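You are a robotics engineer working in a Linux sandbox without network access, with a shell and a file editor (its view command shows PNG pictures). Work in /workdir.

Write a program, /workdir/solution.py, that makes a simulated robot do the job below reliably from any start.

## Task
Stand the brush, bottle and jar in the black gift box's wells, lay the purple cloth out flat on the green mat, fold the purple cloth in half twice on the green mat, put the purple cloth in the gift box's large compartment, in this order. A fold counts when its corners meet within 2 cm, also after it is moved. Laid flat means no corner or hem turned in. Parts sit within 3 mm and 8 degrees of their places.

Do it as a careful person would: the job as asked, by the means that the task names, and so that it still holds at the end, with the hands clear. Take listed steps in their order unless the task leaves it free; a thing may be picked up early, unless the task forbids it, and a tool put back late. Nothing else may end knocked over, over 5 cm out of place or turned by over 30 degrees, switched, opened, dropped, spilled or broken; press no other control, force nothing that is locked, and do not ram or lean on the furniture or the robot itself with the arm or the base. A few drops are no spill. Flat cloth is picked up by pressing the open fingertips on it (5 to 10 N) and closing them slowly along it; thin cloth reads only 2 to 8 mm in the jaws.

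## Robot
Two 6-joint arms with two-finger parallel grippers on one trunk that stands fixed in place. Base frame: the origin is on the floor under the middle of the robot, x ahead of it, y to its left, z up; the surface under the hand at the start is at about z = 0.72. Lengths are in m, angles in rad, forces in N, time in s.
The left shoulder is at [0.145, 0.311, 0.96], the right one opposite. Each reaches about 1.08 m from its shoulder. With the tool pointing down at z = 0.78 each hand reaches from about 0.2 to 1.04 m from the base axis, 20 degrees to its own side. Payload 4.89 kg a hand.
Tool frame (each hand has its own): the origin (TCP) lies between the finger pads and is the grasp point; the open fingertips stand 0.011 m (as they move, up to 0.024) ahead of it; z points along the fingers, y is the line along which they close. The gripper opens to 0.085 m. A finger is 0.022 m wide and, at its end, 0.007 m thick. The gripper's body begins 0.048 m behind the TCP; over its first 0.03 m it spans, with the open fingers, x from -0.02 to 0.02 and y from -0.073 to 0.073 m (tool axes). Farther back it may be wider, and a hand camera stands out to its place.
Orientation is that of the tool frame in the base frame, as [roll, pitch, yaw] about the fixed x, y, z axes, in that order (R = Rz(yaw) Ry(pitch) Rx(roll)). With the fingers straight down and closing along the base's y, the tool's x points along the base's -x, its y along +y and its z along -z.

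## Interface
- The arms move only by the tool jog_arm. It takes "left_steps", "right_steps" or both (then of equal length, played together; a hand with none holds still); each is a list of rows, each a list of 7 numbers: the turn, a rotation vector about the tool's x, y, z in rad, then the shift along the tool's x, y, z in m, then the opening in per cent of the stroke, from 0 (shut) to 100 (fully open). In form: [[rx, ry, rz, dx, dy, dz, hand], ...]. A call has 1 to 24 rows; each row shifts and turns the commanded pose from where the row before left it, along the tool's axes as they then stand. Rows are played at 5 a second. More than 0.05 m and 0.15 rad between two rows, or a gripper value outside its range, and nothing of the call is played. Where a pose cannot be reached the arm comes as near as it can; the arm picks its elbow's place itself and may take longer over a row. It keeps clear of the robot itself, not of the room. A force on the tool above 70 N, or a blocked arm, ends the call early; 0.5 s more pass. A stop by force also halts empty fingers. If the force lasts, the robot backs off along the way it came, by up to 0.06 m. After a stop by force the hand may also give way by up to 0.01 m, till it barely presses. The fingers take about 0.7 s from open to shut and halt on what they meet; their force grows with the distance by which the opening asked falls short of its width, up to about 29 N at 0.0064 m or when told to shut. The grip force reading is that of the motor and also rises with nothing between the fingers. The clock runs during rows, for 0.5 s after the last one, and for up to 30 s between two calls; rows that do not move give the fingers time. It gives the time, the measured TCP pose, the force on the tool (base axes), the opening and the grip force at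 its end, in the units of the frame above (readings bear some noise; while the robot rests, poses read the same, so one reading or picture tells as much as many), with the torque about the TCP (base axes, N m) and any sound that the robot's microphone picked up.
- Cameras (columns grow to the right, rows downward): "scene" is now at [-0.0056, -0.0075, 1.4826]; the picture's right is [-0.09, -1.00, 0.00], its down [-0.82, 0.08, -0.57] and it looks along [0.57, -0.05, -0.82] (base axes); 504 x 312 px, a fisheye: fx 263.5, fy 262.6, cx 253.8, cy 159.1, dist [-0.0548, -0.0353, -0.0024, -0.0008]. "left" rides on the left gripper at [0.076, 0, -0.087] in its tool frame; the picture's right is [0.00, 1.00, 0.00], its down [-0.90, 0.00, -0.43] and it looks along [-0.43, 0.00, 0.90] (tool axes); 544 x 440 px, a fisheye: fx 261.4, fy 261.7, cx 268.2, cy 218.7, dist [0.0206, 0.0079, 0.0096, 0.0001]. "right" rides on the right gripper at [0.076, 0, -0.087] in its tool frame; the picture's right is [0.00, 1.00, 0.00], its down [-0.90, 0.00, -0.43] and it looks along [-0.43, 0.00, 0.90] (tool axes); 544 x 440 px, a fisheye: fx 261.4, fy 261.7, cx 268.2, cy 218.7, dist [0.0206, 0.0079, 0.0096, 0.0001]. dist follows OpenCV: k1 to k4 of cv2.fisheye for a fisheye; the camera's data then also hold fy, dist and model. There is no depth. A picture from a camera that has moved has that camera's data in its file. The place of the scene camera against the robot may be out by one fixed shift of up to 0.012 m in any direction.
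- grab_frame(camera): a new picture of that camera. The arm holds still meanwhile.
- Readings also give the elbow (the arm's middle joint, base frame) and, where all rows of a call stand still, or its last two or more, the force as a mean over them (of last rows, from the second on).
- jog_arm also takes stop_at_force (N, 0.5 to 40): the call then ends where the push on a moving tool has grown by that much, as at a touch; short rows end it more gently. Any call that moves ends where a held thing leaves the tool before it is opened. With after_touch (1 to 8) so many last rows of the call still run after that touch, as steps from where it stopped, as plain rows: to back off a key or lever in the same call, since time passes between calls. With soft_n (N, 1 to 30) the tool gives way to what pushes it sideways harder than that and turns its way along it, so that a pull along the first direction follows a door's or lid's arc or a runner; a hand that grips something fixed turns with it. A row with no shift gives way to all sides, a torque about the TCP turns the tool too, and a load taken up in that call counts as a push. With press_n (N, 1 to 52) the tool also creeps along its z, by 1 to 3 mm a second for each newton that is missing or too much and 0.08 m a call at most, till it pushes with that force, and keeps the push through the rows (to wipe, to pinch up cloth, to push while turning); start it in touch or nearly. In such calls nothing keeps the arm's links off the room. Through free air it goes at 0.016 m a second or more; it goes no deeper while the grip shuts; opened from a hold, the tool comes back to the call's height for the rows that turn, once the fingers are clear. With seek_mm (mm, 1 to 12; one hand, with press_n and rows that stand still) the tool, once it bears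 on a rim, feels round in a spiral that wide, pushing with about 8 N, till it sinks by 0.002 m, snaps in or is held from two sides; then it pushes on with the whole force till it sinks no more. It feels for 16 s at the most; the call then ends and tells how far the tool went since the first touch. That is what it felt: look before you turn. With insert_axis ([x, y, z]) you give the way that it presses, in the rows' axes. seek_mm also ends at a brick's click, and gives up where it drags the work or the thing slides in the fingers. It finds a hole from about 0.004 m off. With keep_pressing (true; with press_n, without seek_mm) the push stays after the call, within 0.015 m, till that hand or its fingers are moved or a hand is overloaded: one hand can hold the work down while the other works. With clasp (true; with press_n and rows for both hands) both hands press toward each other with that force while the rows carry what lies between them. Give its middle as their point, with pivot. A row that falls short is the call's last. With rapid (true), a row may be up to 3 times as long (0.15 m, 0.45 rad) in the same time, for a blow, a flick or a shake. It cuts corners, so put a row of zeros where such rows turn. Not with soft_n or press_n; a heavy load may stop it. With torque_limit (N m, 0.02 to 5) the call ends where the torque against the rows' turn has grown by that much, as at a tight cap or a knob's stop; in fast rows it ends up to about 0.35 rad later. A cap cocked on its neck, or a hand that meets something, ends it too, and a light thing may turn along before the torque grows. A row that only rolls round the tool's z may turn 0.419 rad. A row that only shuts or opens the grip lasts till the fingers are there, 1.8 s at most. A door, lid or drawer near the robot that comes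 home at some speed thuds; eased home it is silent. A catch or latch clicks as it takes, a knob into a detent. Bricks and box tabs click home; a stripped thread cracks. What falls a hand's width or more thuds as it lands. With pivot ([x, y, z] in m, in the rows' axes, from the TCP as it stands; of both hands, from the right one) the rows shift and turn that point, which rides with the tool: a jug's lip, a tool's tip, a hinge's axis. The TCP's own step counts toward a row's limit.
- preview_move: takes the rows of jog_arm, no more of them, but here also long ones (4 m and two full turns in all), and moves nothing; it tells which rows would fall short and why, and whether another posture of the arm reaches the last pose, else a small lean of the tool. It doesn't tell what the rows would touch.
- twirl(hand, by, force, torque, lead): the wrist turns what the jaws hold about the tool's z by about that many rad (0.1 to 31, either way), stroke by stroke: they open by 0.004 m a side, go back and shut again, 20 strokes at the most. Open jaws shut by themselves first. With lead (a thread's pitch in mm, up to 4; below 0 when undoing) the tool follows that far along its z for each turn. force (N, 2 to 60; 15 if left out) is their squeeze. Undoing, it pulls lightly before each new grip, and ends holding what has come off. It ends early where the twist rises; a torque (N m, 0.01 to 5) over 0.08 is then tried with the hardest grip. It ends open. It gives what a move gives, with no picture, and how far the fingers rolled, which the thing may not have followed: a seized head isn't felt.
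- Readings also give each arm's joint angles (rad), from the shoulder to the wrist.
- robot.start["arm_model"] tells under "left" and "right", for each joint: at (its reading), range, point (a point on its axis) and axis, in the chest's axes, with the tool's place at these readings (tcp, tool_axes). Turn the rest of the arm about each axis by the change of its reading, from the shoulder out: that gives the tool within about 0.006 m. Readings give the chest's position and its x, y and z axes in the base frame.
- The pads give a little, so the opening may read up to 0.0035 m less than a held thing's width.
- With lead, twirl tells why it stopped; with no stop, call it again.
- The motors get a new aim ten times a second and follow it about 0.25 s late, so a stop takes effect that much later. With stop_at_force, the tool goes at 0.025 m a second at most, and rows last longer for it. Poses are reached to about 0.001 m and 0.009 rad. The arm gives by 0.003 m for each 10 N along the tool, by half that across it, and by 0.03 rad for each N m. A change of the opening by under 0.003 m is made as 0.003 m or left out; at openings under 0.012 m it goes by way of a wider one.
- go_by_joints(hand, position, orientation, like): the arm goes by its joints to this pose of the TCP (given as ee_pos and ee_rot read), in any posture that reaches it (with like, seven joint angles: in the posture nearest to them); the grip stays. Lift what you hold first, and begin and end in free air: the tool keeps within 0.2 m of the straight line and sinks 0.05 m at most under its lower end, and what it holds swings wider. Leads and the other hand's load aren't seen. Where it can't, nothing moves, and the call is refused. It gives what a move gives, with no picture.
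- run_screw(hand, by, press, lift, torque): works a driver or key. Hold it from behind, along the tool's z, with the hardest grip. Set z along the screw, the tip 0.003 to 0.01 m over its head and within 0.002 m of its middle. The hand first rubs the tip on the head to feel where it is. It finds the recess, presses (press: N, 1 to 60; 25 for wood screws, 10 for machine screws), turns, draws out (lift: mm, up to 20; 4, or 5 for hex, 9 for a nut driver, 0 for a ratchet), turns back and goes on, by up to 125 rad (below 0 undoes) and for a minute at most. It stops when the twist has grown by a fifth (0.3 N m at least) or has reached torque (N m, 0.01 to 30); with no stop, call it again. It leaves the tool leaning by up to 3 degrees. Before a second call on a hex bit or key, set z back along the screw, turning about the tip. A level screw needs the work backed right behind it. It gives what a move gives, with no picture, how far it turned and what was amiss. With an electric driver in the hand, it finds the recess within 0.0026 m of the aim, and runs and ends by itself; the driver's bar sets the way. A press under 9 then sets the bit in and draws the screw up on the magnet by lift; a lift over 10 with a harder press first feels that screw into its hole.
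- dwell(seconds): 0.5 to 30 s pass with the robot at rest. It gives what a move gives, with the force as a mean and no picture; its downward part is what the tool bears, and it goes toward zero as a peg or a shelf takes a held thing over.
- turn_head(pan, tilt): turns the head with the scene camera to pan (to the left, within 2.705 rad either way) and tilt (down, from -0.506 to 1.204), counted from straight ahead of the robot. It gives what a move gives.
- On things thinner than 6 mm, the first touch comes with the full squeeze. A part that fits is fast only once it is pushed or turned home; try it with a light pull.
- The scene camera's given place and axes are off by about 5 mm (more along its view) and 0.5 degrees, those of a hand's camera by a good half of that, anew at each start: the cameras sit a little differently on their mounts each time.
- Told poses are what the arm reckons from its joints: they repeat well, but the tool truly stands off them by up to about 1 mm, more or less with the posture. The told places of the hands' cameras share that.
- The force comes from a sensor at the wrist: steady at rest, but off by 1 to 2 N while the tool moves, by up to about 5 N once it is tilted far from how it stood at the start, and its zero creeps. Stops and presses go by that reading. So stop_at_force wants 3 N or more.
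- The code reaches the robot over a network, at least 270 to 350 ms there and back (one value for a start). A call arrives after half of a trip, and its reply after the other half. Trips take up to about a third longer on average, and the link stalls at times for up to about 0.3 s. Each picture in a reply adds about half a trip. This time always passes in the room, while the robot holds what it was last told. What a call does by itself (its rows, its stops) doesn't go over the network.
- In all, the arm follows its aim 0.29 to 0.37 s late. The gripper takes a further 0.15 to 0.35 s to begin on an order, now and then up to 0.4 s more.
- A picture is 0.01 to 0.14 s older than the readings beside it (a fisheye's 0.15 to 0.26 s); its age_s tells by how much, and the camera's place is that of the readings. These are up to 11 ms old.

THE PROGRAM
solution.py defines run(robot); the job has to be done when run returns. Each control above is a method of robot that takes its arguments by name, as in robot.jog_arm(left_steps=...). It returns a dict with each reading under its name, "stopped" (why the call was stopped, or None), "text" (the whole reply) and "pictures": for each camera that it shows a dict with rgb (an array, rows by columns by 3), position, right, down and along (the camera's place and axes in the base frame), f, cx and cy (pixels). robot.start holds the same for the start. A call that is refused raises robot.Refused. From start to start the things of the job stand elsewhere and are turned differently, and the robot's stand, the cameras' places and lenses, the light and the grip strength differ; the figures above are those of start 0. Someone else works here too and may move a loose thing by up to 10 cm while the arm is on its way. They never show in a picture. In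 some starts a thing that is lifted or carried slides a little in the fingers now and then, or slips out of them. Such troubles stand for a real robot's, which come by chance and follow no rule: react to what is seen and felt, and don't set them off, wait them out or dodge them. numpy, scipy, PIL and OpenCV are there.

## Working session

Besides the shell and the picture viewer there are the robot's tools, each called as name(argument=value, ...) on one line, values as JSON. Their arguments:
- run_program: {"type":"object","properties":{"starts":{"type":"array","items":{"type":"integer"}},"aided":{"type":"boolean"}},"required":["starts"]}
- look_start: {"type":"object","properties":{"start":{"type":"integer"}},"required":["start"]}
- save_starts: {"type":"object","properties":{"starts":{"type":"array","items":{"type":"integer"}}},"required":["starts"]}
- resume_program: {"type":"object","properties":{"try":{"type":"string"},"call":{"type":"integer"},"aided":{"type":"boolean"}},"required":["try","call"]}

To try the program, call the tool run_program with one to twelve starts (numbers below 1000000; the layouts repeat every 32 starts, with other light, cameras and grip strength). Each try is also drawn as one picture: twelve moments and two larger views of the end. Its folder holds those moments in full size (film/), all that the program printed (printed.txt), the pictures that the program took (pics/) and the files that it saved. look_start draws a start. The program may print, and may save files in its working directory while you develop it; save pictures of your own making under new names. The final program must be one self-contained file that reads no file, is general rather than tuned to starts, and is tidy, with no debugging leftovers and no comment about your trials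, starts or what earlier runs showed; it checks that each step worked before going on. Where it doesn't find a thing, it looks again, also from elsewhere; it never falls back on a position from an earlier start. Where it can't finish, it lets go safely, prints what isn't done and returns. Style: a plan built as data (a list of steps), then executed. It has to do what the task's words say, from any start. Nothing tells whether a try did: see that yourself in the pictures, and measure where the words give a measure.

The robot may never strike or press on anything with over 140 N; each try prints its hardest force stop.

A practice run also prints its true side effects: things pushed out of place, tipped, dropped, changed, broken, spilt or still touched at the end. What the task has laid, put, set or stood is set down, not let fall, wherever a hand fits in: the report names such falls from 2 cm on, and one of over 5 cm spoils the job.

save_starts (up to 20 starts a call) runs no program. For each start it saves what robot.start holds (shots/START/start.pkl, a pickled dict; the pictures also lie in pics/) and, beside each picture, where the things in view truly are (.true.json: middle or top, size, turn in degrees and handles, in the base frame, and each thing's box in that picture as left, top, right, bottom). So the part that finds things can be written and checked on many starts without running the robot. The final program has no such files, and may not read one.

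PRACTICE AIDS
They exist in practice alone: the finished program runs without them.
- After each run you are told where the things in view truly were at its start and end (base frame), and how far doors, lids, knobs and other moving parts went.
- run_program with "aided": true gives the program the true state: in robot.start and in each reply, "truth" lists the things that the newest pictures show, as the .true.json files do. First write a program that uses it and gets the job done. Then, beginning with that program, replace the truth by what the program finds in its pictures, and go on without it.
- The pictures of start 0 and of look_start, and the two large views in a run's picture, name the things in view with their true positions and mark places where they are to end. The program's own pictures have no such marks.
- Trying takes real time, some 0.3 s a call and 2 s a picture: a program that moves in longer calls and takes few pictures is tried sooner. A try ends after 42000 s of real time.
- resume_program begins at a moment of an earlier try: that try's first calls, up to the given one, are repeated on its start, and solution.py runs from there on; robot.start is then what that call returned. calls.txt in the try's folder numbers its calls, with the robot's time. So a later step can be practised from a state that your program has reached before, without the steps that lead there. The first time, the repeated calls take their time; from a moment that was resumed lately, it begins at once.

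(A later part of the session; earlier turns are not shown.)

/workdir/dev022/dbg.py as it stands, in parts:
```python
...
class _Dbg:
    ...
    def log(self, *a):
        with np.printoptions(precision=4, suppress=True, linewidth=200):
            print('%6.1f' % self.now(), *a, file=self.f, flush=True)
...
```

```bash
cd /workdir && cat > t/fh.py <<'EOF'
import sys,re,glob,ast
import numpy as np
# for every flatten: which own corner each 'taut' hand held (distance), then corner heights at next rough
for run in sys.argv[1:]:
  for d in sorted(glob.glob(f'/workdir/runs/{run}_start*'),key=lambda r:int(r.split('start')[1])):
    L=open(d+'/log.txt').read().splitlines(); out=[]; lead=1; last=None
    for i,l in enumerate(L):
        r=l[7:].strip() if len(l)>7 else ''
        k=re.match(r'(heap|kite|hem|rough|flat) v (\d+) open ([\d.]+).*dg \[ *(\d+) +(\d+)\] (.*)',r)
        m=re.match(r'best hem .*array\(\[ *([-\d.]+)',r)
        if m: nxt=np.sign(float(m[1]))
        if k:
            c=np.array(ast.literal_eval(k[6]))
            if last in('kite','hem') and float(k[3])>0.8:
                o=np.argsort(-lead*c[:,0]); s=['%s%d'%('*' if j in o[:2] else '',c[j,2]) for j in range(4)]
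                out.append('[%s]'%' '.join(s))
            if k[1]=='kite': lead=1
            if k[1]=='hem': lead=nxt
            if k[1] in('heap','kite','hem'): out.append(k[1][0].upper() if k[1]!='heap' else 'P')
            last=k[1]
        elif r.startswith('span'): out.append(str(int(float(r.split()[2])*1000)))
        elif r.startswith('FOLDED1'): break
    print(run,d.split('start')[1],' '.join(out))
EOF
python t/fh.py 020 021 022 | cut -c1-220
```

```text
020 33 P K 207 P K 201 P K 259 [*31 *6 8 1] H 213 [23 5 *5 *1] H 220 [*8 *3 4 2]
020 34 
020 35 P K 203 [1 2 *11 *1] H 218 [1 *4 *1 1] H 232 [*3 *1 1 1]
020 36 P K 209 P K 262 H 217 [1 *1 *1 2]
020 39 P K 264 H 222 [8 *1 *6 4]
020 42 P K 224 H 216 [2 10 *3 *2]
020 45 P K 218 H 220 [*5 1 9 *1] H 224 [1 *1 *13 2]
020 48 P K 290 P K 291 P K 280 H 253 P K 279 P K 242 H 357 H 204
020 50 P K 218 P K 239 H 227 [*1 *1 14 6]
020 51 
020 57 P K 223 H 308 P K 204 P K 205 H 302 H 214 [13 4 *1 *9]
020 63 P K 160 H 236 [*1 *1 1 1] H 220 [1 1 *1 *5]
021 34 P K 230 H 160 H 232 [*2 5 11 *2]
021 64 P K 269 H 205 [*13 19 1 *1] H 220 [*1 20 1 *1] H 232 [1 *11 *1 4] H 211 [*1 11 1 *4] H 213 [*1 11 1 *4] H 222 [1 *18 *1 4]
021 69 P K 252 [2 *19 *1 5] H 210 [*2 1 6 *3]
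021 70 P K 228 H 187 [1 1 *1 *2] H 209 [*1 1 3 *1]
021 72 P K 263 P K 225 H 233 [*1 10 4 *1] H 218 [1 *8 *3 1]
021 73 P K 148 H P K 330 H 182 H 223 [*1 *1 10 1] H 212 [1 1 *6 *3] H 206
021 75 P K 253 H 212 [4 1 *4 *1] H P K 300 H 213 [8 *3 *4 1]
021 76 P K 226 H 172 P K 185 H 160 H 221 [*32 9 8 *2]
021 78 P K 265 H 194 [11 *2 *8 2]
021 79 P K 278 H 234 H 226 [*5 6 1 *3]
021 81 P K 292 H 215 [20 1 *1 *1] H 215 [*4 *1 3 1]
021 84 P K 186 [1 4 *1 *1] H 218 [*3 *1 1 6]
022 32 P K 207 P K 222 H 331 P K 195 P K 323 H 230 [5 *3 *1 1] H 210 [5 *6 *1 1]
022 37 P K 197 [1 1 *1 *3]
022 38 P K 250 H 228 [*3 1 3 *2]
022 40 P K 266 H 208 [*1 6 6 *18] P K 168 H 197 [1 14 *8 *4]
022 41 P K 273 H 292 H 233 [1 6 *2 *13]
022 43 P K 282 H 247 [5 7 *5 *2] H 208 [*6 11 13 *4]
022 44 P K 288 H 209 [20 *10 *1 4] H 221 [*1 9 1 *1]
022 46 P K 276 H 298 P K 192 H 231 [12 1 *1 *2] H 213 [*6 1 1 *4] H K 181 P K 174 [*1 1 1 *6] H 217
022 47 P K 248 H 225 [*28 2 1 *1] H 222 [4 *3 *1 3]
022 49 P K 279 H 191 H 220 [3 1 *1 *1] H 206 [*1 *3 6 1] H 213 [1 4 *4 *1]
022 53 P K 257 H 204 [16 *3 *2 30]
022 83 P K 216 H 230 [2 *1 *1 4] H 221 [2 *1 *1 3]
```

```bash
cd /workdir && ls && ls dev && wc -l dev/*.py
```

```text
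__pycache__
dev
dev018
dev019
dev020
dev021
dev022
pics
runs
shots
solution.py
start0
t
v
aid.py
arms.py
base.py
cloth.py
core.py
dbg.py
e1.py
e10.py
e11.py
e12.py
e13.py
e14.py
e15.py
e16.py
e17.py
e2.py
e3.py
e4.py
e5.py
e6.py
e7.py
e8.py
e9.py
fold.py
grid.py
mk.sh
mont.py
off.py
old13_cloth.py
old13_fold.py
old13_pinch.py
old16
old_cloth.py
old_core.py
old_pinch.py
old_sheet.py
parts.py
pinch.py
plan.py
room.py
sheet.py
sol_013.py
things.py
    12 dev/aid.py
   239 dev/arms.py
   141 dev/base.py
   264 dev/cloth.py
   201 dev/core.py
   101 dev/dbg.py
    30 dev/e1.py
    34 dev/e10.py
    43 dev/e11.py
    47 dev/e12.py
    16 dev/e13.py
    47 dev/e14.py
    61 dev/e15.py
    24 dev/e16.py
    33 dev/e17.py
    23 dev/e2.py
    51 dev/e3.py
   123 dev/e4.py
   118 dev/e5.py
   275 dev/e6.py
    37 dev/e7.py
    16 dev/e8.py
    23 dev/e9.py
   223 dev/fold.py
    19 dev/grid.py
    16 dev/mont.py
    33 dev/off.py
   207 dev/old13_cloth.py
    99 dev/old13_fold.py
   180 dev/old13_pinch.py
   308 dev/old_cloth.py
   257 dev/old_core.py
   154 dev/old_pinch.py
    78 dev/old_sheet.py
   270 dev/parts.py
   268 dev/pinch.py
    57 dev/plan.py
   224 dev/room.py
   125 dev/sheet.py
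  1743 dev/sol_013.py
   285 dev/things.py
  6505 total
```

```bash
cd /workdir && cat dev/fold.py dev/plan.py dev/e17.py
```

```text
# ---------------------------------------------------------------- folding and stowing the cloth

class Spoilt(Trouble):
    """The cloth is out of shape, and has to be laid out afresh."""


class Folder:
    """Folds the flat cloth twice and puts it in the box.

    Lifted by a ridge on the line of the fold, the cloth hangs doubled, and is laid down so. The fingers are
    tipped back as they lay it, for the cloth keeps a sharp bend.
    """

    def __init__(self, hands):
        self.hands, self.room, self.arms = hands, hands.room, hands.arms
        self.folds = []          # the sides of the cloth on which its folds lie
        self.hang = 0.132        # how far the cloth reaches from the fingers that hold its fold
        self.tip = 0.0           # how far the fingers were tipped as they laid the last fold
        self.outline = None

    def second_fold_cost(self, middle, line, tip):
        """How awkward it is to pinch the cloth, folded once, at both ends of a line; allowing for it to lie a little further off."""
        pinches = [Pinch(middle + 0.012 * unit(middle) + side * 0.05 * line, leftward(line), 0.05) for side in (1, -1)]
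        left, right = sorted(pinches, key=lambda pinch: -pinch.place @ leftward(unit(middle)))
        return np.clip(self.hands.best_poses(dict(left=left, right=right))[0] - 0.65, 0, 9)

    def stowing_cost(self, middle, spine, tip):
        """How awkward it is to take the cloth, folded twice, by its spine."""
        ways = self.hands.pinch_poses(self.room.box_hand, Pinch(middle + 0.07 * spine, -spine, 0.04, tip=tip), 0.0, np.zeros(2))
        return min((cost for cost, _ in ways), default=3.0)

    def warping(self, places, height, turns, lead, tip):
        """How ill the arms can hold a ridge over these places, turned and tipped so."""
        turns = {hand: tipped(turn, lead, tip) for hand, turn in turns.items()}
        leg = {hand: self.hands.leaning(hand, xy, height, turns[hand], line=lead) for hand, xy in places.items()}
        leans = [q[4:] - turns[hand][1:] for hand, q in leg.items()]
        return sum(4 * abs(lean @ leftward(lead)) + 1.5 * max(lean @ lead, 0) for lean in leans) + self.hands.awkward(leg, leftward(lead))

    def best_laying(self, places, turns, width, run, most, sequel):
        """Where the hands are to end as they lay the held cloth down, the way to lead it, their tip, and its middle's place.

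        `sequel` tells how well that suits the step that follows.
        """
        room, options, best = self.room, [], (np.inf,)
        between, obstacles = np.mean(list(places.values()), 0), room.obstacles()
        for side, *offset in itertools.product((1, -1), np.linspace(-0.132, 0.132, 12), np.linspace(-0.14, 0.14, 11)):
            lead, spot = side * leftward(unit(places["left"] - between)), room.spot(*offset)
            inside = room.within_mat(spot + [a * SIDE / 4 * lead + b * width / 2 * leftward(lead) for a in (1, -1) for b in (1, -1)])
            free = free_from(obstacles, spot - lead * run / 2, lead, (SIDE / 4 + 0.02 + run / 2, width / 2))
            cost = 25 * max(0.03 - inside, 0) + 200 * max(0.012 - inside, 0) + 40 * max(0.03 - free, 0) + 0.5 * length(spot - room.HANDY * room.out)
            options += [(cost + 1.5 * (most - tip), lead, tip, spot) for tip in {most, most / 2, 0.0}]
        for cost, lead, tip, spot in sorted(options, key=lambda each: each[0]):
            ends = {hand: xy + spot + lead * (self.hang - SIDE / 4) - between for hand, xy in places.items()}
            for weight, back, height, share in ((0.8, 0.0, 0.003, 1), (0.7, self.hang + run + 0.02, self.hang + 0.03, 0), (0.4, -0.05, 0.03, 1)):
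                if cost < best[0] - 0.05:
                    cost += weight * self.warping({hand: xy - back * lead for hand, xy in ends.items()}, height, turns, lead, share * tip)
            cost += sequel(spot, lead, tip) if cost < best[0] - 0.05 else 0.0
            if cost < best[0] - 0.05:
                best = (cost, ends, lead, tip, spot)
        DBG.log("     laying", round(best[0], 2), "lead", best[2], "tip", best[3], "at", best[4])  # dbg
        return best[1:]

    def hem_reaches(self, hand):
        """How far the cloth is seen to reach to either side of the ridge that the hands hold."""
        view, here = self.arms.look(hand), self.hands.fingertips(hand)[:2]
        inward, steps = unit(self.hands.fingertips(OTHER[hand])[:2] - here), np.arange(0.09, 0.175, 0.001)
        lines = here + np.arange(0, 0.045, 0.005)[:, None, None] * inward
        reaches = []
        for side in (1, -1):
            points = at_height(lines + side * steps[:, None] * leftward(inward), TABLE + 0.004)
            shown = view.shows(points)[:, 25:60].all(1)
            if shown.any():
                reaches.append(steps[0] + 0.001 * np.median((view.sample(purpleness(view), points) > 0).sum(1)[shown]))
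        return reaches

    def fold_pinches(self, outline, way, insets, opening):
        """Pinches near both ends of the line that halves the cloth along `way`."""
        first, second = outline.halving(way)
        line = unit(second - first)
        return self.hands.easiest([Pinch(place, leftward(line), opening) for place in (first + insets[0] * line, second - insets[1] * line)])

    def take_fold(self, outline, pinches, how):
        """Pinch up a ridge on the line of the fold, and see that as much cloth lies to either side of it."""
        hands = self.hands
        DBG.log("     take fold", pinches["left"].opening, tuple(how), round(hands.best_poses(pinches)[0], 2))  # dbg
        hands.pinch(pinches, outline, how=how)
        reaches = np.array([reach for hand in HANDS for reach in self.hem_reaches(hand)] or [self.hang])
        DBG.rel("pinched", self.arms, HANDS, pinches["left"].inward, True); DBG.log("     reaches", (reaches * 1000).round())  # dbg
        if np.ptp(reaches) > 0.017 or not 0.12 < reaches.mean() < 0.145:
            hands.unpinch({hand: pinch.inward for hand, pinch in pinches.items()}, 0.06, 0.0)
            raise Trouble("the fingers did not catch the line of the fold")
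        self.hang = reaches.mean() - 0.002

    def lay_doubled(self, width, run, low, most, sequel):
        """Lift the cloth by the ridge that the hands hold, and lay it on the mat with that fold ahead.

        Its hems are first drawn along for `run`, which takes the slack out of the lower layer.
        """
        arms, hands, hang = self.arms, self.hands, self.hang
        places, turns = {hand: hands.fingertips(hand)[:2] for hand in HANDS}, {hand: arms.pose(hand)[3:] for hand in HANDS}
        ends, lead, tip, hands.seen_at = self.best_laying(places, turns, width, run, most, sequel)
        low = max(0.002, low - 0.007 * np.sin(tip))
        path = [(hang + run + 0.02, hang + 0.03), (hang + run, hang), (hang + 0.55 * run, hang - 0.009, 0.2 * tip),
                (hang + 0.05 * run, hang - 0.02, 0.5 * tip), (0.65 * hang, 0.55 * hang, 0.9 * tip), (0.043, 0.03, tip),
                (0.022, low + 0.002, tip), (0.0, low, tip)]
        lifted, legs = hands.legs(places, turns, lead, [(0.0, hang + 0.03)], line=lead), hands.legs(ends, turns, lead, path, line=lead)
        hands.carry(lifted + legs[:1], step=0.025, rest=3)
        DBG.rel("hanging", arms, HANDS, lead, True)  # dbg
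        hands.carry(legs[1:], step=0.025)
        DBG.rel("carried", arms, HANDS, lead, True); DBG.log("       lean", [(arms.pose(hand)[4:] @ np.c_[lead, leftward(lead)]).round(2) for hand in HANDS], [hands.fingertips(hand).round(4) for hand in HANDS])  # dbg
        self.folds, self.tip = self.folds + [lead], tip
        return ends, turns

    def look_folded(self, z=TABLE):
        """The folded cloth's outline, and its size across its last fold and along it."""
        count = len(self.folds)
        self.outline = self.hands.find(0.32 - 0.06 * count, turns=(-1.2, 1.2), z=z + 0.0025 * count)
        DBG.state("folded%d" % count, self.room, self.outline, 0.23 - 0.05 * count); DBG.folded(count, self.folds[-1])  # dbg
        return [length(np.subtract(*self.outline.halving(way))) for way in (self.folds[-1], leftward(self.folds[-1]))]

    def look_at_packet(self, z=TABLE):
        """See that the layers of the cloth, folded twice, lie on each other."""
        sizes = self.look_folded(z)
        neat = 0.134 < min(sizes) and max(sizes) < 0.16 and self.outline.gaps.max() < 0.012
        DBG.log("     neat", neat); neat = neat or V["lenient"]  # dbg
        if not neat:
            raise Spoilt("the corners of the purple cloth do not meet")

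    def fold_once(self, attempt):
        room, hands = self.room, self.hands
        self.folds, outline = [], hands.find()
        DBG.state("flat", room, outline, 0.18)  # dbg
        if outline.flaw() > (0.013 if attempt else 0.02) or room.within_mat(outline.points) < 0:
            raise Spoilt("the purple cloth no longer lies flat on the mat")
        options = [self.fold_pinches(outline, way, (0.02, 0.02), 0.046) for way in (room.out, room.left)]
        self.take_fold(outline, options[hands.best_poses(options[0])[1] is None], Nip(7, 0.026, 0.0045 / (1 + attempt)))
        ends, turns = self.lay_doubled(SIDE, 0.09, 0.004, 0.68, self.second_fold_cost)
        if V["iron"]:
            self.arms.set_grips(dict.fromkeys(HANDS, 0.014))
            self.arms.move({hand: [leg[hand] for leg in hands.legs(ends, turns, self.folds[0], [(-0.018, 0.005, self.tip)], opening=0.014, line=self.folds[0])] for hand in HANDS}, step=0.008)
            legs = hands.legs(ends, turns, self.folds[0], [(-0.02, 0.005), (-0.02, 0.0035), (-0.05, 0.0035), (-0.05, 0.05)], opening=0.04, line=self.folds[0])
            self.arms.move({hand: [leg[hand] for leg in legs] for hand in HANDS}, dict.fromkeys(HANDS, 0.04), step=0.012)
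        else:
            hands.let_go(HANDS, 0.014, 0.04 * self.folds[0], 0.003)
        across, along = self.look_folded()
        if not (0.138 < across < 0.158 and 0.275 < along < 0.308):
            raise Spoilt("the first fold is askew")

    def fold_again(self, attempt):
        hands = self.hands
        if len(self.folds) != 1:
            raise Spoilt("the second fold was broken off")
        if attempt:
            self.look_folded()
        pinches = self.fold_pinches(self.outline, self.folds[0], (0.026, 0.02), V["fold2"][0])
        self.take_fold(self.outline, pinches, Nip(*V["fold2"][1:]))
        self.lay_doubled(SIDE / 2, 0.125, 0.006, V["tip"], self.stowing_cost)
        hands.let_go(HANDS, 0.02, 0.004 * self.folds[1])
        self.look_at_packet()
        DBG.closeup("fold2", hands, self.outline.middle - 0.05 * sum(self.folds), 0.07)  # dbg

    def best_stowing(self, hand, held, hang, aside):
        """Where in the compartment the fingers that hold the spine are to end, their yaw and lean, their tip, and the turn."""
        room, arms, hands = self.room, self.arms, self.hands
        home, obstacles, options = room.box(COMPARTMENT), room.obstacles(), []
        floor = home[2] - TABLE
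        for quarter, margin in itertools.product(range(4), (0.069, 0.078)):
            lead = heading(bearing(room.box.axes[:, 0]) + quarter * np.pi / 2)
            turn = bearing(lead) - bearing(self.folds[1])
            finish = home[:2] + (hang - margin) * lead + aside * leftward(lead)
            holding = np.append(arms.unwound(hand, pose(finish, TABLE, held[0] + turn))[3], turned(UP * turn)[:2, :2] @ held[1:])
            first = hands.reaching(hand, finish - 0.18 * lead, 0.16, holding, line=lead)
            for tip in np.linspace(0, V["box tip"], 4):
                last = hands.leaning(hand, finish, floor + 0.005, tipped(holding, lead, tip), line=lead)
                free = min(arms.clear_of(hand, shifted(last, z=z), opening, obstacles) for opening, z in ((0.0, 0.0), (0.02, 0.002)))
                cost = sum(length(q[4:]) + 2 * abs((q[4:] - holding[1:]) @ leftward(lead)) for q in (first,)) \
                    + 3 * abs((last[4:] - holding[1:]) @ leftward(lead)) + max(last[4:] @ lead, -V["box tip"]) + 0.2 * abs(holding[0] - held[0]) \
                    + 2 * max(arms.twist(hand, last) - 2.5, 0) + 3 * (quarter == 2) + 200 * max(0.004 - free, 0) + 10 * margin + 0.01 * tip
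                options.append((cost, finish, holding, tip, turn, quarter, margin, free, last[4:] @ lead))
        best = min(options, key=lambda each: each[0])
        DBG.log("     stowing", round(best[0], 2), "tip", np.round(best[3:], 3))  # dbg
        return best[1:5]

    def take_spine(self, hand, attempt):
        """Take the packet by its spine, the outer finger sliding under it; returns its hems' middle and the hand's tip."""
        hems, edge = self.outline.halving(self.folds[1])
        spine = self.folds[1] = unit(edge - hems)
        ahead, tip, how = (0.013, self.tip, Nip(0, 0.0, 0.002)) if attempt < 2 else (-0.009, 0.11, Nip(5))
        self.hands.pinch({hand: Pinch(hems + (self.hang + ahead) * spine, -spine, 0.04, 0.02, 0.0, tip)}, self.outline, how=how)
        return hems, tip

    def stow(self, attempt):
        room, arms, hands = self.room, self.arms, self.hands
        hand = min(HANDS, key=lambda hand: max(arms.stretch(hand, pose(xy, TABLE + 0.05)) for xy in (room.box.place, self.outline.middle)))
        DBG.log("     stow hand", hand, "box hand", room.box_hand)  # dbg
        room.find_box(hand)
        if attempt:
            self.look_at_packet()
        hems, tip = self.take_spine(hand, attempt)
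        DBG.rel("pinched3", arms, [hand], self.folds[1], True)  # dbg
        here, home, spine = hands.fingertips(hand)[:2], room.box(COMPARTMENT), self.folds[1]
        hang, floor, held = (here - hems) @ spine, home[2] - TABLE, tipped(arms.pose(hand)[3:], spine, -tip)
        lifted = hands.legs({hand: here}, {hand: held}, spine, [(0.3 * hang, 0.7 * hang, 0.3 * tip), (0.5 * hang, hang + 0.02), (0.5 * hang, hang + 0.12)])
        finish, holding, tip, turn = self.best_stowing(hand, held, hang, (here - hems) @ leftward(spine))
        self.folds = [turned(UP * turn)[:2, :2] @ fold for fold in self.folds]
        lead, wall, low = self.folds[1], hang + 0.026, 0.007 - 0.007 * np.sin(tip)
        path = [(wall + 0.03, hang + 0.11, 0.0), (wall + 0.03, hang + 0.025, 0.0), (wall - 0.015, hang, 0.3), (wall - 0.05, 0.75 * hang, 0.7),
                (0.048, 0.032, 1.0), (0.018, low + 0.005, 1.0), (0.0, low, 1.0)]
        legs = hands.legs({hand: finish}, {hand: holding}, lead, [(back, floor + height, share * tip) for back, height, share in path], line=lead)
        try:
            hands.carry(lifted + legs[:1], step=0.025, rest=2)
            DBG.rel("hanging3", arms, [hand], lead, True)  # dbg
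            hands.draw_out(legs[1:])
        except Trouble as trouble:
            raise Spoilt(trouble) from None
        DBG.rel("carried3", arms, [hand], lead, True)  # dbg
        hands.seen_at = home[:2]
        hands.let_go([hand], max(arms.opening(hand) + 0.011, 0.014), 0.002 * lead, 0.002)
        self.look_at_packet(home[2])
        DBG.log("off lead/left", ((self.outline.middle - home[:2]) @ np.c_[lead, leftward(lead)] * 1000).round()); DBG.closeup("stowed", hands, self.outline.middle - 0.04 * sum(self.folds), 0.125)  # dbg
        if np.abs((room.box.inverse()(at_height(self.outline.points, home[2])) - COMPARTMENT)[:, :2]).max() > 0.1:
            raise Spoilt("the purple cloth does not lie wholly in the compartment")

# ---------------------------------------------------------------- the plan

# `action` is told how often it has just failed. `put_down` frees the hands after a failure.
Step = namedtuple("Step", "aim action tries put_down")

LAY_OUT = "lay the purple cloth out flat on the green mat"


def make_plan(room):
    fitter, hands = Fitter(room), Pincher(room)
    spreader, folder = Spreader(hands), Folder(hands)
    DBG.folder = folder  # dbg
    return [
        Step("find the green mat and the gift box", room.survey, 4, fitter.put_down),
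        Step("calibrate the hands' cameras", room.calibrate, 4, fitter.put_down),
        *(Step(f"stand the {part.name} in its well", functools.partial(fitter.stand, part), 10, fitter.put_down) for part in PARTS),
        Step(LAY_OUT, spreader.lay_flat, 2, spreader.put_down),
        Step("fold the purple cloth in half", folder.fold_once, 4, spreader.put_down),
        Step("fold the purple cloth in half again", folder.fold_again, 4, spreader.put_down),
        Step("put the purple cloth in the large compartment", folder.stow, 4, spreader.put_down),
        Step("see that the parts still stand in their wells", fitter.review, 4, fitter.put_down),
    ]


def carry_out(plan, room):
    """Take the steps in order, going back to laying the cloth out when it is spoilt; returns the aims that were not reached."""
    aims, index, attempt, setbacks = [step.aim for step in plan], 0, 0, 0
    while index < len(plan):
        step = plan[index]
        try:
            DBG.log("STEP", step.aim, attempt, "real", round(time.time() - DBG.t0))  # dbg
            if step.aim == LAY_OUT: V["cap"] = min(V["cap"], DBG.now() + V["budget"])  # dbg
            step.action(attempt)
            index, attempt = index + 1, 0
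        except Trouble as trouble:
            print(f"{step.aim}: {trouble}")
            DBG.log("TROUBLE", trouble)  # dbg
            with contextlib.suppress(Trouble):
                step.put_down()
            if isinstance(trouble, Stuck):
                room.park()
            attempt += 1
            if isinstance(trouble, Spoilt) and setbacks < 6:
                index, attempt, setbacks = aims.index(LAY_OUT), 0, setbacks + 1
            elif attempt == step.tries and step.aim.startswith("stand"): index, attempt = index + 1, 0  # dbg
            elif isinstance(trouble, Spoilt) or attempt == step.tries:
                break
    return aims[index:]


def run(robot):
    room = Workplace(robot)
    DBG.arms = room.arms; DBG.note(robot.start)  # dbg
    undone = carry_out(make_plan(room), room)
    room.park()
    print("Not done: " + "; ".join(undone) if undone else "Done.")

ORDER = [32, 37, 38, 40, 41, 43, 44, 46, 47, 49, 83, 53]
K = ORDER.index(START) if START in ORDER else 0


def variant(k):
    tip = [0.6, 0.35, 0.0, 0.6, 0.35, 0.6, 0.6, 0.35, 0.0, 0.6, 0.35, 0.0][k % 12]
    return {"budget": 520, "cap": 1e9, "edge": k % 2, "lenient": True, "iron": k // 2 % 2, "tip": tip, "box tip": min(tip, 0.45),
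            "fold2": (0.05, 10, 0.026, 0.0078)}


V = variant(K)


def run(robot):
    DBG.log(V)
    try:
        room = Workplace(robot)
        DBG.arms = room.arms; DBG.note(robot.start)
        plan = make_plan(room)
        DBG.log("undone", carry_out(plan, room))
        for cycle in range(2):
            if time.time() - DBG.t0 > 4300:
                break
            V.update(variant(K + 1 + cycle), budget=330, cap=1e9)
            DBG.log("CYCLE", V)
            DBG.log("undone", carry_out(plan[5:9], room))
        room.park()
    except (Trouble, SystemExit) as t:
        DBG.log('END', t)
    except Exception:
        DBG.log(traceback.format_exc()); print('crash')
    DBG.log('real', time.time() - DBG.t0)
```

```bash
cd /workdir && cat dev/cloth.py
```

```text
# ---------------------------------------------------------------- laying the cloth out flat

class Spreader:
    """Works the cloth from a heap to lying flat on the mat.

    The corner that trails when the cloth is drawn over the table comes to lie free; taken with the next
    corner along its hem, it lets the cloth hang open.
    """

    def __init__(self, hands):
        self.hands, self.room, self.arms = hands, hands.room, hands.arms
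        self.drawn = None        # the way the cloth was last drawn over the table

    def mat_spot(self):
        """Where on the mat the cloth's middle is to lie: clear of the box, and handy for both arms."""
        room, obstacles, lane = self.room, self.room.obstacles(), np.array([np.sign(self.room.middle) * 0.07, 0.0])

        def cost(offset):
            centre = room.spot(*offset)
            lean = max(length(self.hands.leaning(hand, centre + 0.125 * (room.out + side * room.left), 0.006)[4:])
                       for hand, side in zip(HANDS, (1, -1)))
            cramp = max(self.arms.cramp(hand, pose(centre + 0.125 * (side * room.left - room.out), TABLE + 0.03)) for hand, side in zip(HANDS, (1, -1)))
            margins = np.append(MAT / 2 - np.abs(offset) - SIDE / 2, free_from(obstacles, room.spot(*offset + lane), room.out, np.abs(lane) + SIDE / 2) - 0.015)
            return 1.5 * lean ** 2 + 3 * max(cramp, 0) + 12 * np.maximum(0.03 - margins, 0).sum() + length(centre - room.HANDY * room.out)
        return room.spot(*min(itertools.product(np.linspace(-0.055, 0.055, 9), np.linspace(-0.06, 0.06, 13)), key=cost))

    def work_spot(self):
        """The middle of a free stretch of table, handy for both arms."""
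        room, obstacles = self.room, self.room.obstacles()

        def cost(offset):
            centre = room.spot(*offset)
            nearest = centre[0] - 0.165 * abs(room.out[0]) - 0.15 * abs(room.left[0])
            strain = max(self.arms.stretch(hand, pose(centre + 0.15 * room.out, TABLE + 0.03)) for hand in HANDS)
            cramp = max(self.arms.cramp(hand, pose(centre - 0.16 * room.out, TABLE + 0.03)) for hand in HANDS)
            return 2.5 * max(cramp + 0.03, 0) + 30 * max(0.035 - free_from(obstacles, centre, room.out, (0.19, 0.22)), 0) + 15 * max(0.33 - nearest, 0) \
                + 3 * max(strain + 0.02, 0) + length(centre - (0.5, 0.0))
        outs = np.sign(room.middle) * np.linspace(0.0, 0.36, 25)
        return room.spot(*min(itertools.product(outs, np.linspace(-0.2, 0.2, 21)), key=cost))

    def turn_abreast(self, left, right):
        """The turn that brings hands at these two places side by side."""
        return wrap(bearing(self.room.left) - bearing(left[:2] - right[:2]))

    def beside(self, xy, span, turn=0.0):
        return {hand: xy + side * span / 2 * heading(bearing(self.room.left) + turn) for hand, side in zip(HANDS, (1, -1))}

    def abreast(self, xy, span, height, turns):
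        """Both hands side by side over xy."""
        return self.hands.legs(self.beside(xy, span), turns, self.room.out, [(0.0, height)])[0]

    def stretch(self, xy, height):
        """Lift the cloth with both hands and draw it just taut; returns the hands' distance and how they are turned."""
        arms, hands = self.arms, self.hands
        left, right = map(hands.fingertips, HANDS)
        turn, span, legs = self.turn_abreast(left, right), max(length(left - right) - 0.005, 0.11), []
        for share in np.linspace(0, 1, 2 + int(abs(turn) / 0.6)):
            turns = {hand: np.append(arms.pose(hand)[3] + share * turn, arms.pose(hand)[4:] * (1 - share ** 2)) for hand in HANDS}
            ends = self.beside((left + right)[:2] / 2, span, (share - 1) * turn)
            legs += hands.legs(ends, turns, self.room.out, [(0.0, 0.1 + 0.05 * share)])
        hands.carry(legs + [self.abreast(xy, span, height, turns)])
        free = OTHER[self.room.box_hand]
        hands.carry([{free: self.abreast(xy, min(span + 0.3, 0.86 - span), height, turns)[free]}], step=0.006, stop_at_force=3.5)
        taut = length(hands.fingertips("left") - hands.fingertips("right"))
        DBG.log("     span", round(span, 3), round(taut, 3)); DBG.held("taut", arms, HANDS, self.room.out)  # dbg
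        return taut, turns

    def set_down(self, finish, span, turns, lead, run):
        """Draw the stretched cloth out up to `finish`, and smooth out the corners that were held."""
        hands, ends = self.hands, self.beside(finish, span)
        inwards = {hand: -unit(lead + side * self.room.left) for hand, side in zip(HANDS, (1, -1))}
        back = {hand: ends[hand] + 0.012 * inwards[hand] for hand in HANDS}
        hands.draw_out(hands.legs(ends, turns, lead, trailing(0.25, run) + [(0.025, 0.045), (0.0, 0.032)])
                       + hands.legs(back, turns, lead, [(0.0, 0.01)], opening=0.06))
        hands.unpinch(inwards, 0.06, 0.6)
        self.drawn = lead

    def spread(self, lead):
        """Stretch the cloth between both hands, shake it and draw it out on the free table."""
        hands, middle = self.hands, self.work_spot()
        hands.seen_at = middle + 0.03 * lead
        span, turns = self.stretch(middle, 0.38)
        hands.carry([self.abreast(middle, span - 0.01, 0.38, turns)])
        hands.shake(HANDS)
        self.set_down(middle + 0.15 * lead, span - 0.008, turns, lead, 0.05)

    def lay_on_mat(self, lead):
        """Stretch the cloth by the corners of a hem and draw it out on the mat, that hem ahead."""
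        self.hands.seen_at = self.mat_spot()
        finish = self.hands.seen_at + lead * (SIDE / 2 - 0.04)
        span, turns = self.stretch(finish - lead * 0.33, 0.33)
        self.set_down(finish, span - 0.006, turns, lead, 0.12)

    def iron(self, outline):
        """Stroke outward the corner that is drawn in most; with the other corner of the near or far hem, if that can be done."""
        hands, worst = self.hands, outline.faults.argmax()
        partner = max(((worst + 1) % 4, worst - 1), key=lambda i: abs((outline.corners[i] - outline.corners[worst]) @ self.room.left))
        strokes = [pinch_at(outline.corners[i], -outline.outward[i], -0.001, 0.07)._replace(tip=-0.025) for i in (worst, partner)]
        for count in (2, 1):
            share = hands.easiest(strokes[:count])
            cost, poses = hands.best_poses(share)
            if poses and (cost < 1.8 or count == 1):
                DBG.log("     iron", count, worst, round(cost, 2))  # dbg
                hands.approach({hand: shifted(q, share[hand].inward * 0.029, 0.006) for hand, q in poses.items()}, dict.fromkeys(poses, 0.012))
                hands.unpinch({hand: stroke.inward for hand, stroke in share.items()}, 0.07, 0.5)
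                return True
        return False

    def slide(self, outline):
        """Press on the open cloth near both sides, and draw it to its place on the mat; False if that cannot be done."""
        room, hands, arms, goal = self.room, self.hands, self.arms, self.mat_spot()
        (right, left), (near, far) = outline.halving(room.left), outline.halving(room.out)
        ahead, turn = 0.38 * unit(goal - outline.middle) @ room.out, self.turn_abreast(left, right)
        starts = {hand: outline.middle + 0.8 * (side - outline.middle) + ahead * (far - near) for hand, side in zip(HANDS, (left, right))}
        ends = {hand: goal + turned(UP * turn)[:2, :2] @ (start - outline.middle) * 1.01 for hand, start in starts.items()}
        yaws = {hand: arms.azimuth(hand, (starts[hand] + ends[hand]) / 2) for hand in HANDS}
        first, last = ({hand: hands.reaching(hand, places[hand], 0.001, (yaws[hand] + by, 0, 0)) for hand in HANDS}
                       for places, by in ((starts, 0.0), (ends, turn)))
        free = min(free_from(room.obstacles(), xy, room.out, (SIDE / 2, SIDE / 2)) for xy in np.linspace(outline.middle, goal, 5)[1:-1])
        if abs(turn) > 0.4 or free < 0.005 or max(hands.awkward(first), hands.awkward(last)) > 1.5:
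            return False
        DBG.log("     slide", goal - outline.middle, round(turn, 2), hands.awkward(first), hands.awkward(last))  # dbg
        hands.approach(first, dict.fromkeys(HANDS, 0.012), outline)
        hands.touch_down(HANDS, 3)
        hands.seen_at = goal
        arms.play({hand: [(arms.pose(hand), 0.012)] * 3 for hand in HANDS}, press_n=4)
        arms.move({hand: [shifted(last[hand], z=arms.place(hand)[2] - first[hand][2])] for hand in HANDS}, step=0.015, press_n=4)
        arms.move({hand: [shifted(arms.pose(hand), z=0.05)] for hand in HANDS})
        return True

    def trail(self, hand):
        """Let the cloth hang from one hand and draw it out on the free table, away from the box."""
        room, arms, hands, middle = self.room, self.arms, self.hands, self.work_spot()
        middle += room.to_box * max(0.0, -0.12 - (middle - room.mat) @ room.to_box)
        yaw, hands.seen_at = arms.pose(hand)[3], middle - 0.05 * room.to_box

        def at(ahead, height):
            return {hand: hands.reaching(hand, middle - room.to_box * ahead, height, (yaw, 0, 0))}
        room.bring({}, staying=[hand])
        hands.carry([{hand: arms.raised(hand, TABLE + 0.4)}, at(-0.05, 0.47)])
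        hands.shake([hand])
        last = [at(0.13, 0.09), at(0.16, 0.016)] if hand == room.box_hand else [at(0.19, 0.04), at(0.26, 0.016)]
        hands.carry([at(-0.19, 0.39), at(-0.06, 0.28)] + last)

    def take_any(self, hands, pinches):
        """Make the first of the pinches that one of these hands can get at."""
        shares = [{hand: pinch} for hand in hands for pinch in pinches]
        self.hands.pinch(next((share for share in shares if self.hands.best_poses(share)[1]), shares[0]))

    def edge_pinch(self, outline, tip, toward):
        """A pinch along the very edge beside a tip, which takes only the outermost of several layers."""
        edge, way = outline.beside(tip.place, toward, 0.037)
        inward = max(leftward(way), -leftward(way), key=lambda side: outline.depth([edge + 0.01 * side])[0])
        return Pinch(edge + 0.004 * inward, way, 0.04, 0.0, 0.2)

    def take_up(self, outline, by_edge):
        """Take a heap with one hand, at a tip or by the edge beside one."""
        room = self.room
        tips = sorted(outline.tips(), key=lambda tip: 0.05 * abs(tip.angle - 1.4) - length(tip.place - outline.centre)
                      + room.dice.uniform(0, 0.03) * by_edge)
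        DBG.state("heap", room, outline, marks=[tips[0].place])  # dbg
        self.take_any([OTHER[room.box_hand], room.box_hand],
                      [self.edge_pinch(outline, tip, outline.centre + room.dice.normal(size=2)) if by_edge
                       else pinch_at(tip.place, tip.inward, 0.007, 0.048) for tip in tips])

    def open_out(self, hand):
        """Trail the cloth from the hand that holds it, take its far end with the other, and spread it."""
        hands = self.hands
        self.trail(hand)
        if hand == self.room.box_hand:
            return
        grip = hands.fingertips(hand)[:2]
        outline = hands.watch(OTHER[hand], grip + 0.3 * self.room.to_box, 0.28)
        if outline is None:
            raise Trouble("the purple cloth does not trail from the hand")
        tips = sorted(outline.tips(2.6), key=lambda tip: -length(tip.place - grip))
        pinches = [pinch_at(tip.place, tip.inward, 0.007, 0.048) for tip in tips]
        if length(tips[0].place - grip) > SIDE + 0.005:
            pinches[:0] = [self.edge_pinch(outline, tip, grip) if V["edge"] else pinch_at(tip.place, tip.inward, 0.003, 0.04) for tip in outline.shoulders(grip)]
        DBG.state("kite", self.room, outline, marks=[pinches[0].place]); DBG.log("     kite length", round(length(tips[0].place - grip), 3))  # dbg
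        self.take_any([OTHER[hand]], pinches)
        self.spread(self.room.out)

    def best_hem(self, outline, idle):
        """The pinches at the ends of the likeliest hem, their turn, the way to lead and the doubt; or None.

        The longer no headway has been made, the more the choice is left to chance.
        """
        room, best = self.room, (3.7, None)
        for doubt, ends in sorted(outline.hems(), key=lambda each: each[0])[:5]:
            behind = [0.0 if self.drawn is None else (outline.centre - end.place) @ self.drawn for end in ends]
            cost = doubt + 1.0 - (8 * max(behind) if self.drawn is not None and outline.share < 0.93 else 4 * outline.share - 2)
            cost += room.dice.uniform(-0.3, 0.3) * idle
            pinches = [pinch_at(end.place, end.inward, *((0.013, 0.044) if outline.share > 0.8 else (0.009, 0.04))) for end in ends]
            if outline.share < 0.58 and max(behind) > 0.05:
                apex = np.argmax(behind)
                pinches[apex] = self.edge_pinch(outline, ends[apex], ends[1 - apex].place)
                cost -= 8 * (abs(unit(ends[0].place - ends[1].place) @ self.drawn) - 0.7).clip(-0.1, 0.1)
            for lead, (left, right) in ((room.out, pinches[::-1]), (-room.out, pinches)):
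                turn, held = self.turn_abreast(left.place, right.place), dict(left=left, right=right)
                if abs(turn) < 1.9 and cost < best[0]:
                    total = cost + 0.3 * (self.hands.best_poses(held, turn)[0] + abs(turn) + (not self.ends_on_mat(lead)))
                    if total < best[0]:
                        best = (total, (held, turn, lead, doubt))
        DBG.log("     best hem", round(best[0], 2), "idle", idle, best[1] and (round(best[1][1], 2), best[1][2], round(best[1][3], 2)))  # dbg
        return best[1]

    def ends_on_mat(self, lead):
        """Whether there is table enough before the mat to draw the cloth onto it that way."""
        return self.room.middle * (lead @ self.room.out) < 0

    def put_down(self):
        """Lower whatever the hands still hold of the cloth to the table, and let go."""
        arms, hands = self.arms, self.hands
        for _ in range(3):
            with contextlib.suppress(Trouble):
                high = [hand for hand in hands.holding() if arms.place(hand)[2] > TABLE + 0.07]
                if high:
                    arms.move({hand: [hands.reaching(hand, hands.fingertips(hand)[:2], 0.03, (arms.pose(hand)[3], 0, 0))] for hand in high})
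                shut = [hand for hand in HANDS if arms.grip[hand] == 0]
                if shut:
                    hands.let_go(shut)
                return

    def lay_flat(self, attempt):
        arms, hands = self.arms, self.hands
        self.drawn, widest, idle, takes, touches, stubborn, leeway = None, 0.0, 0, 0, 0, 0, 0.005 + 0.01 * attempt
        for _ in range(36):
            if DBG.now() > V["cap"]: raise SystemExit  # dbg
            try:
                if len(hands.holding()) == 1 and arms.place(hands.holding()[0])[2] > TABLE + 0.12:
                    arms.set_grips({OTHER[hands.holding()[0]]: STROKE})
                    self.open_out(hands.holding()[0])
                self.put_down()
                outline = hands.find()
                if outline.share > 0.93 and outline.flaw() < 0.027:
                    DBG.state("rough", self.room, outline, 0.18)  # dbg
                    placed = self.room.within_mat(outline.points) > 0.006
                    if placed and outline.flaw() < leeway:
                        return
                    touches, leeway = touches + 1, leeway + placed * np.interp(leeway, (0.009, 0.011, 0.018), (0.0015, 0.0005, 0.0))
                    if touches <= 4 and (self.iron if placed else self.slide)(outline):
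                        continue
                    stubborn += placed
                idle = 0 if outline.share > min(widest + 0.04, 0.93) else idle + 1
                widest, touches = max(widest, outline.share), 0
                hem = self.best_hem(outline, idle) if idle < 1 + (outline.share > 0.56) + 3 * (outline.share > 0.7) and outline.share > 0.3 else None
                if hem is None or stubborn == 2:
                    self.take_up(outline, by_edge=takes % 2 == 1)
                    widest, takes, stubborn = 0.0, takes + 1, 0
                    self.open_out(hands.holding()[0])
                    continue
                pinches, turn, lead, doubt = hem
                DBG.state("hem", self.room, outline, marks=[each.place for each in pinches.values()])  # dbg
                hands.pinch(pinches, turn=turn)
                self.drawn = None
                (self.lay_on_mat if doubt < 1.0 and outline.share > 0.55 and self.ends_on_mat(lead) else self.spread)(lead)
            except Trouble as trouble:
                DBG.log("TROUBLE", trouble)  # dbg
                if isinstance(trouble, Stuck):
                    self.put_down()
                    self.room.park()
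        raise Trouble("the purple cloth does not come flat")
```

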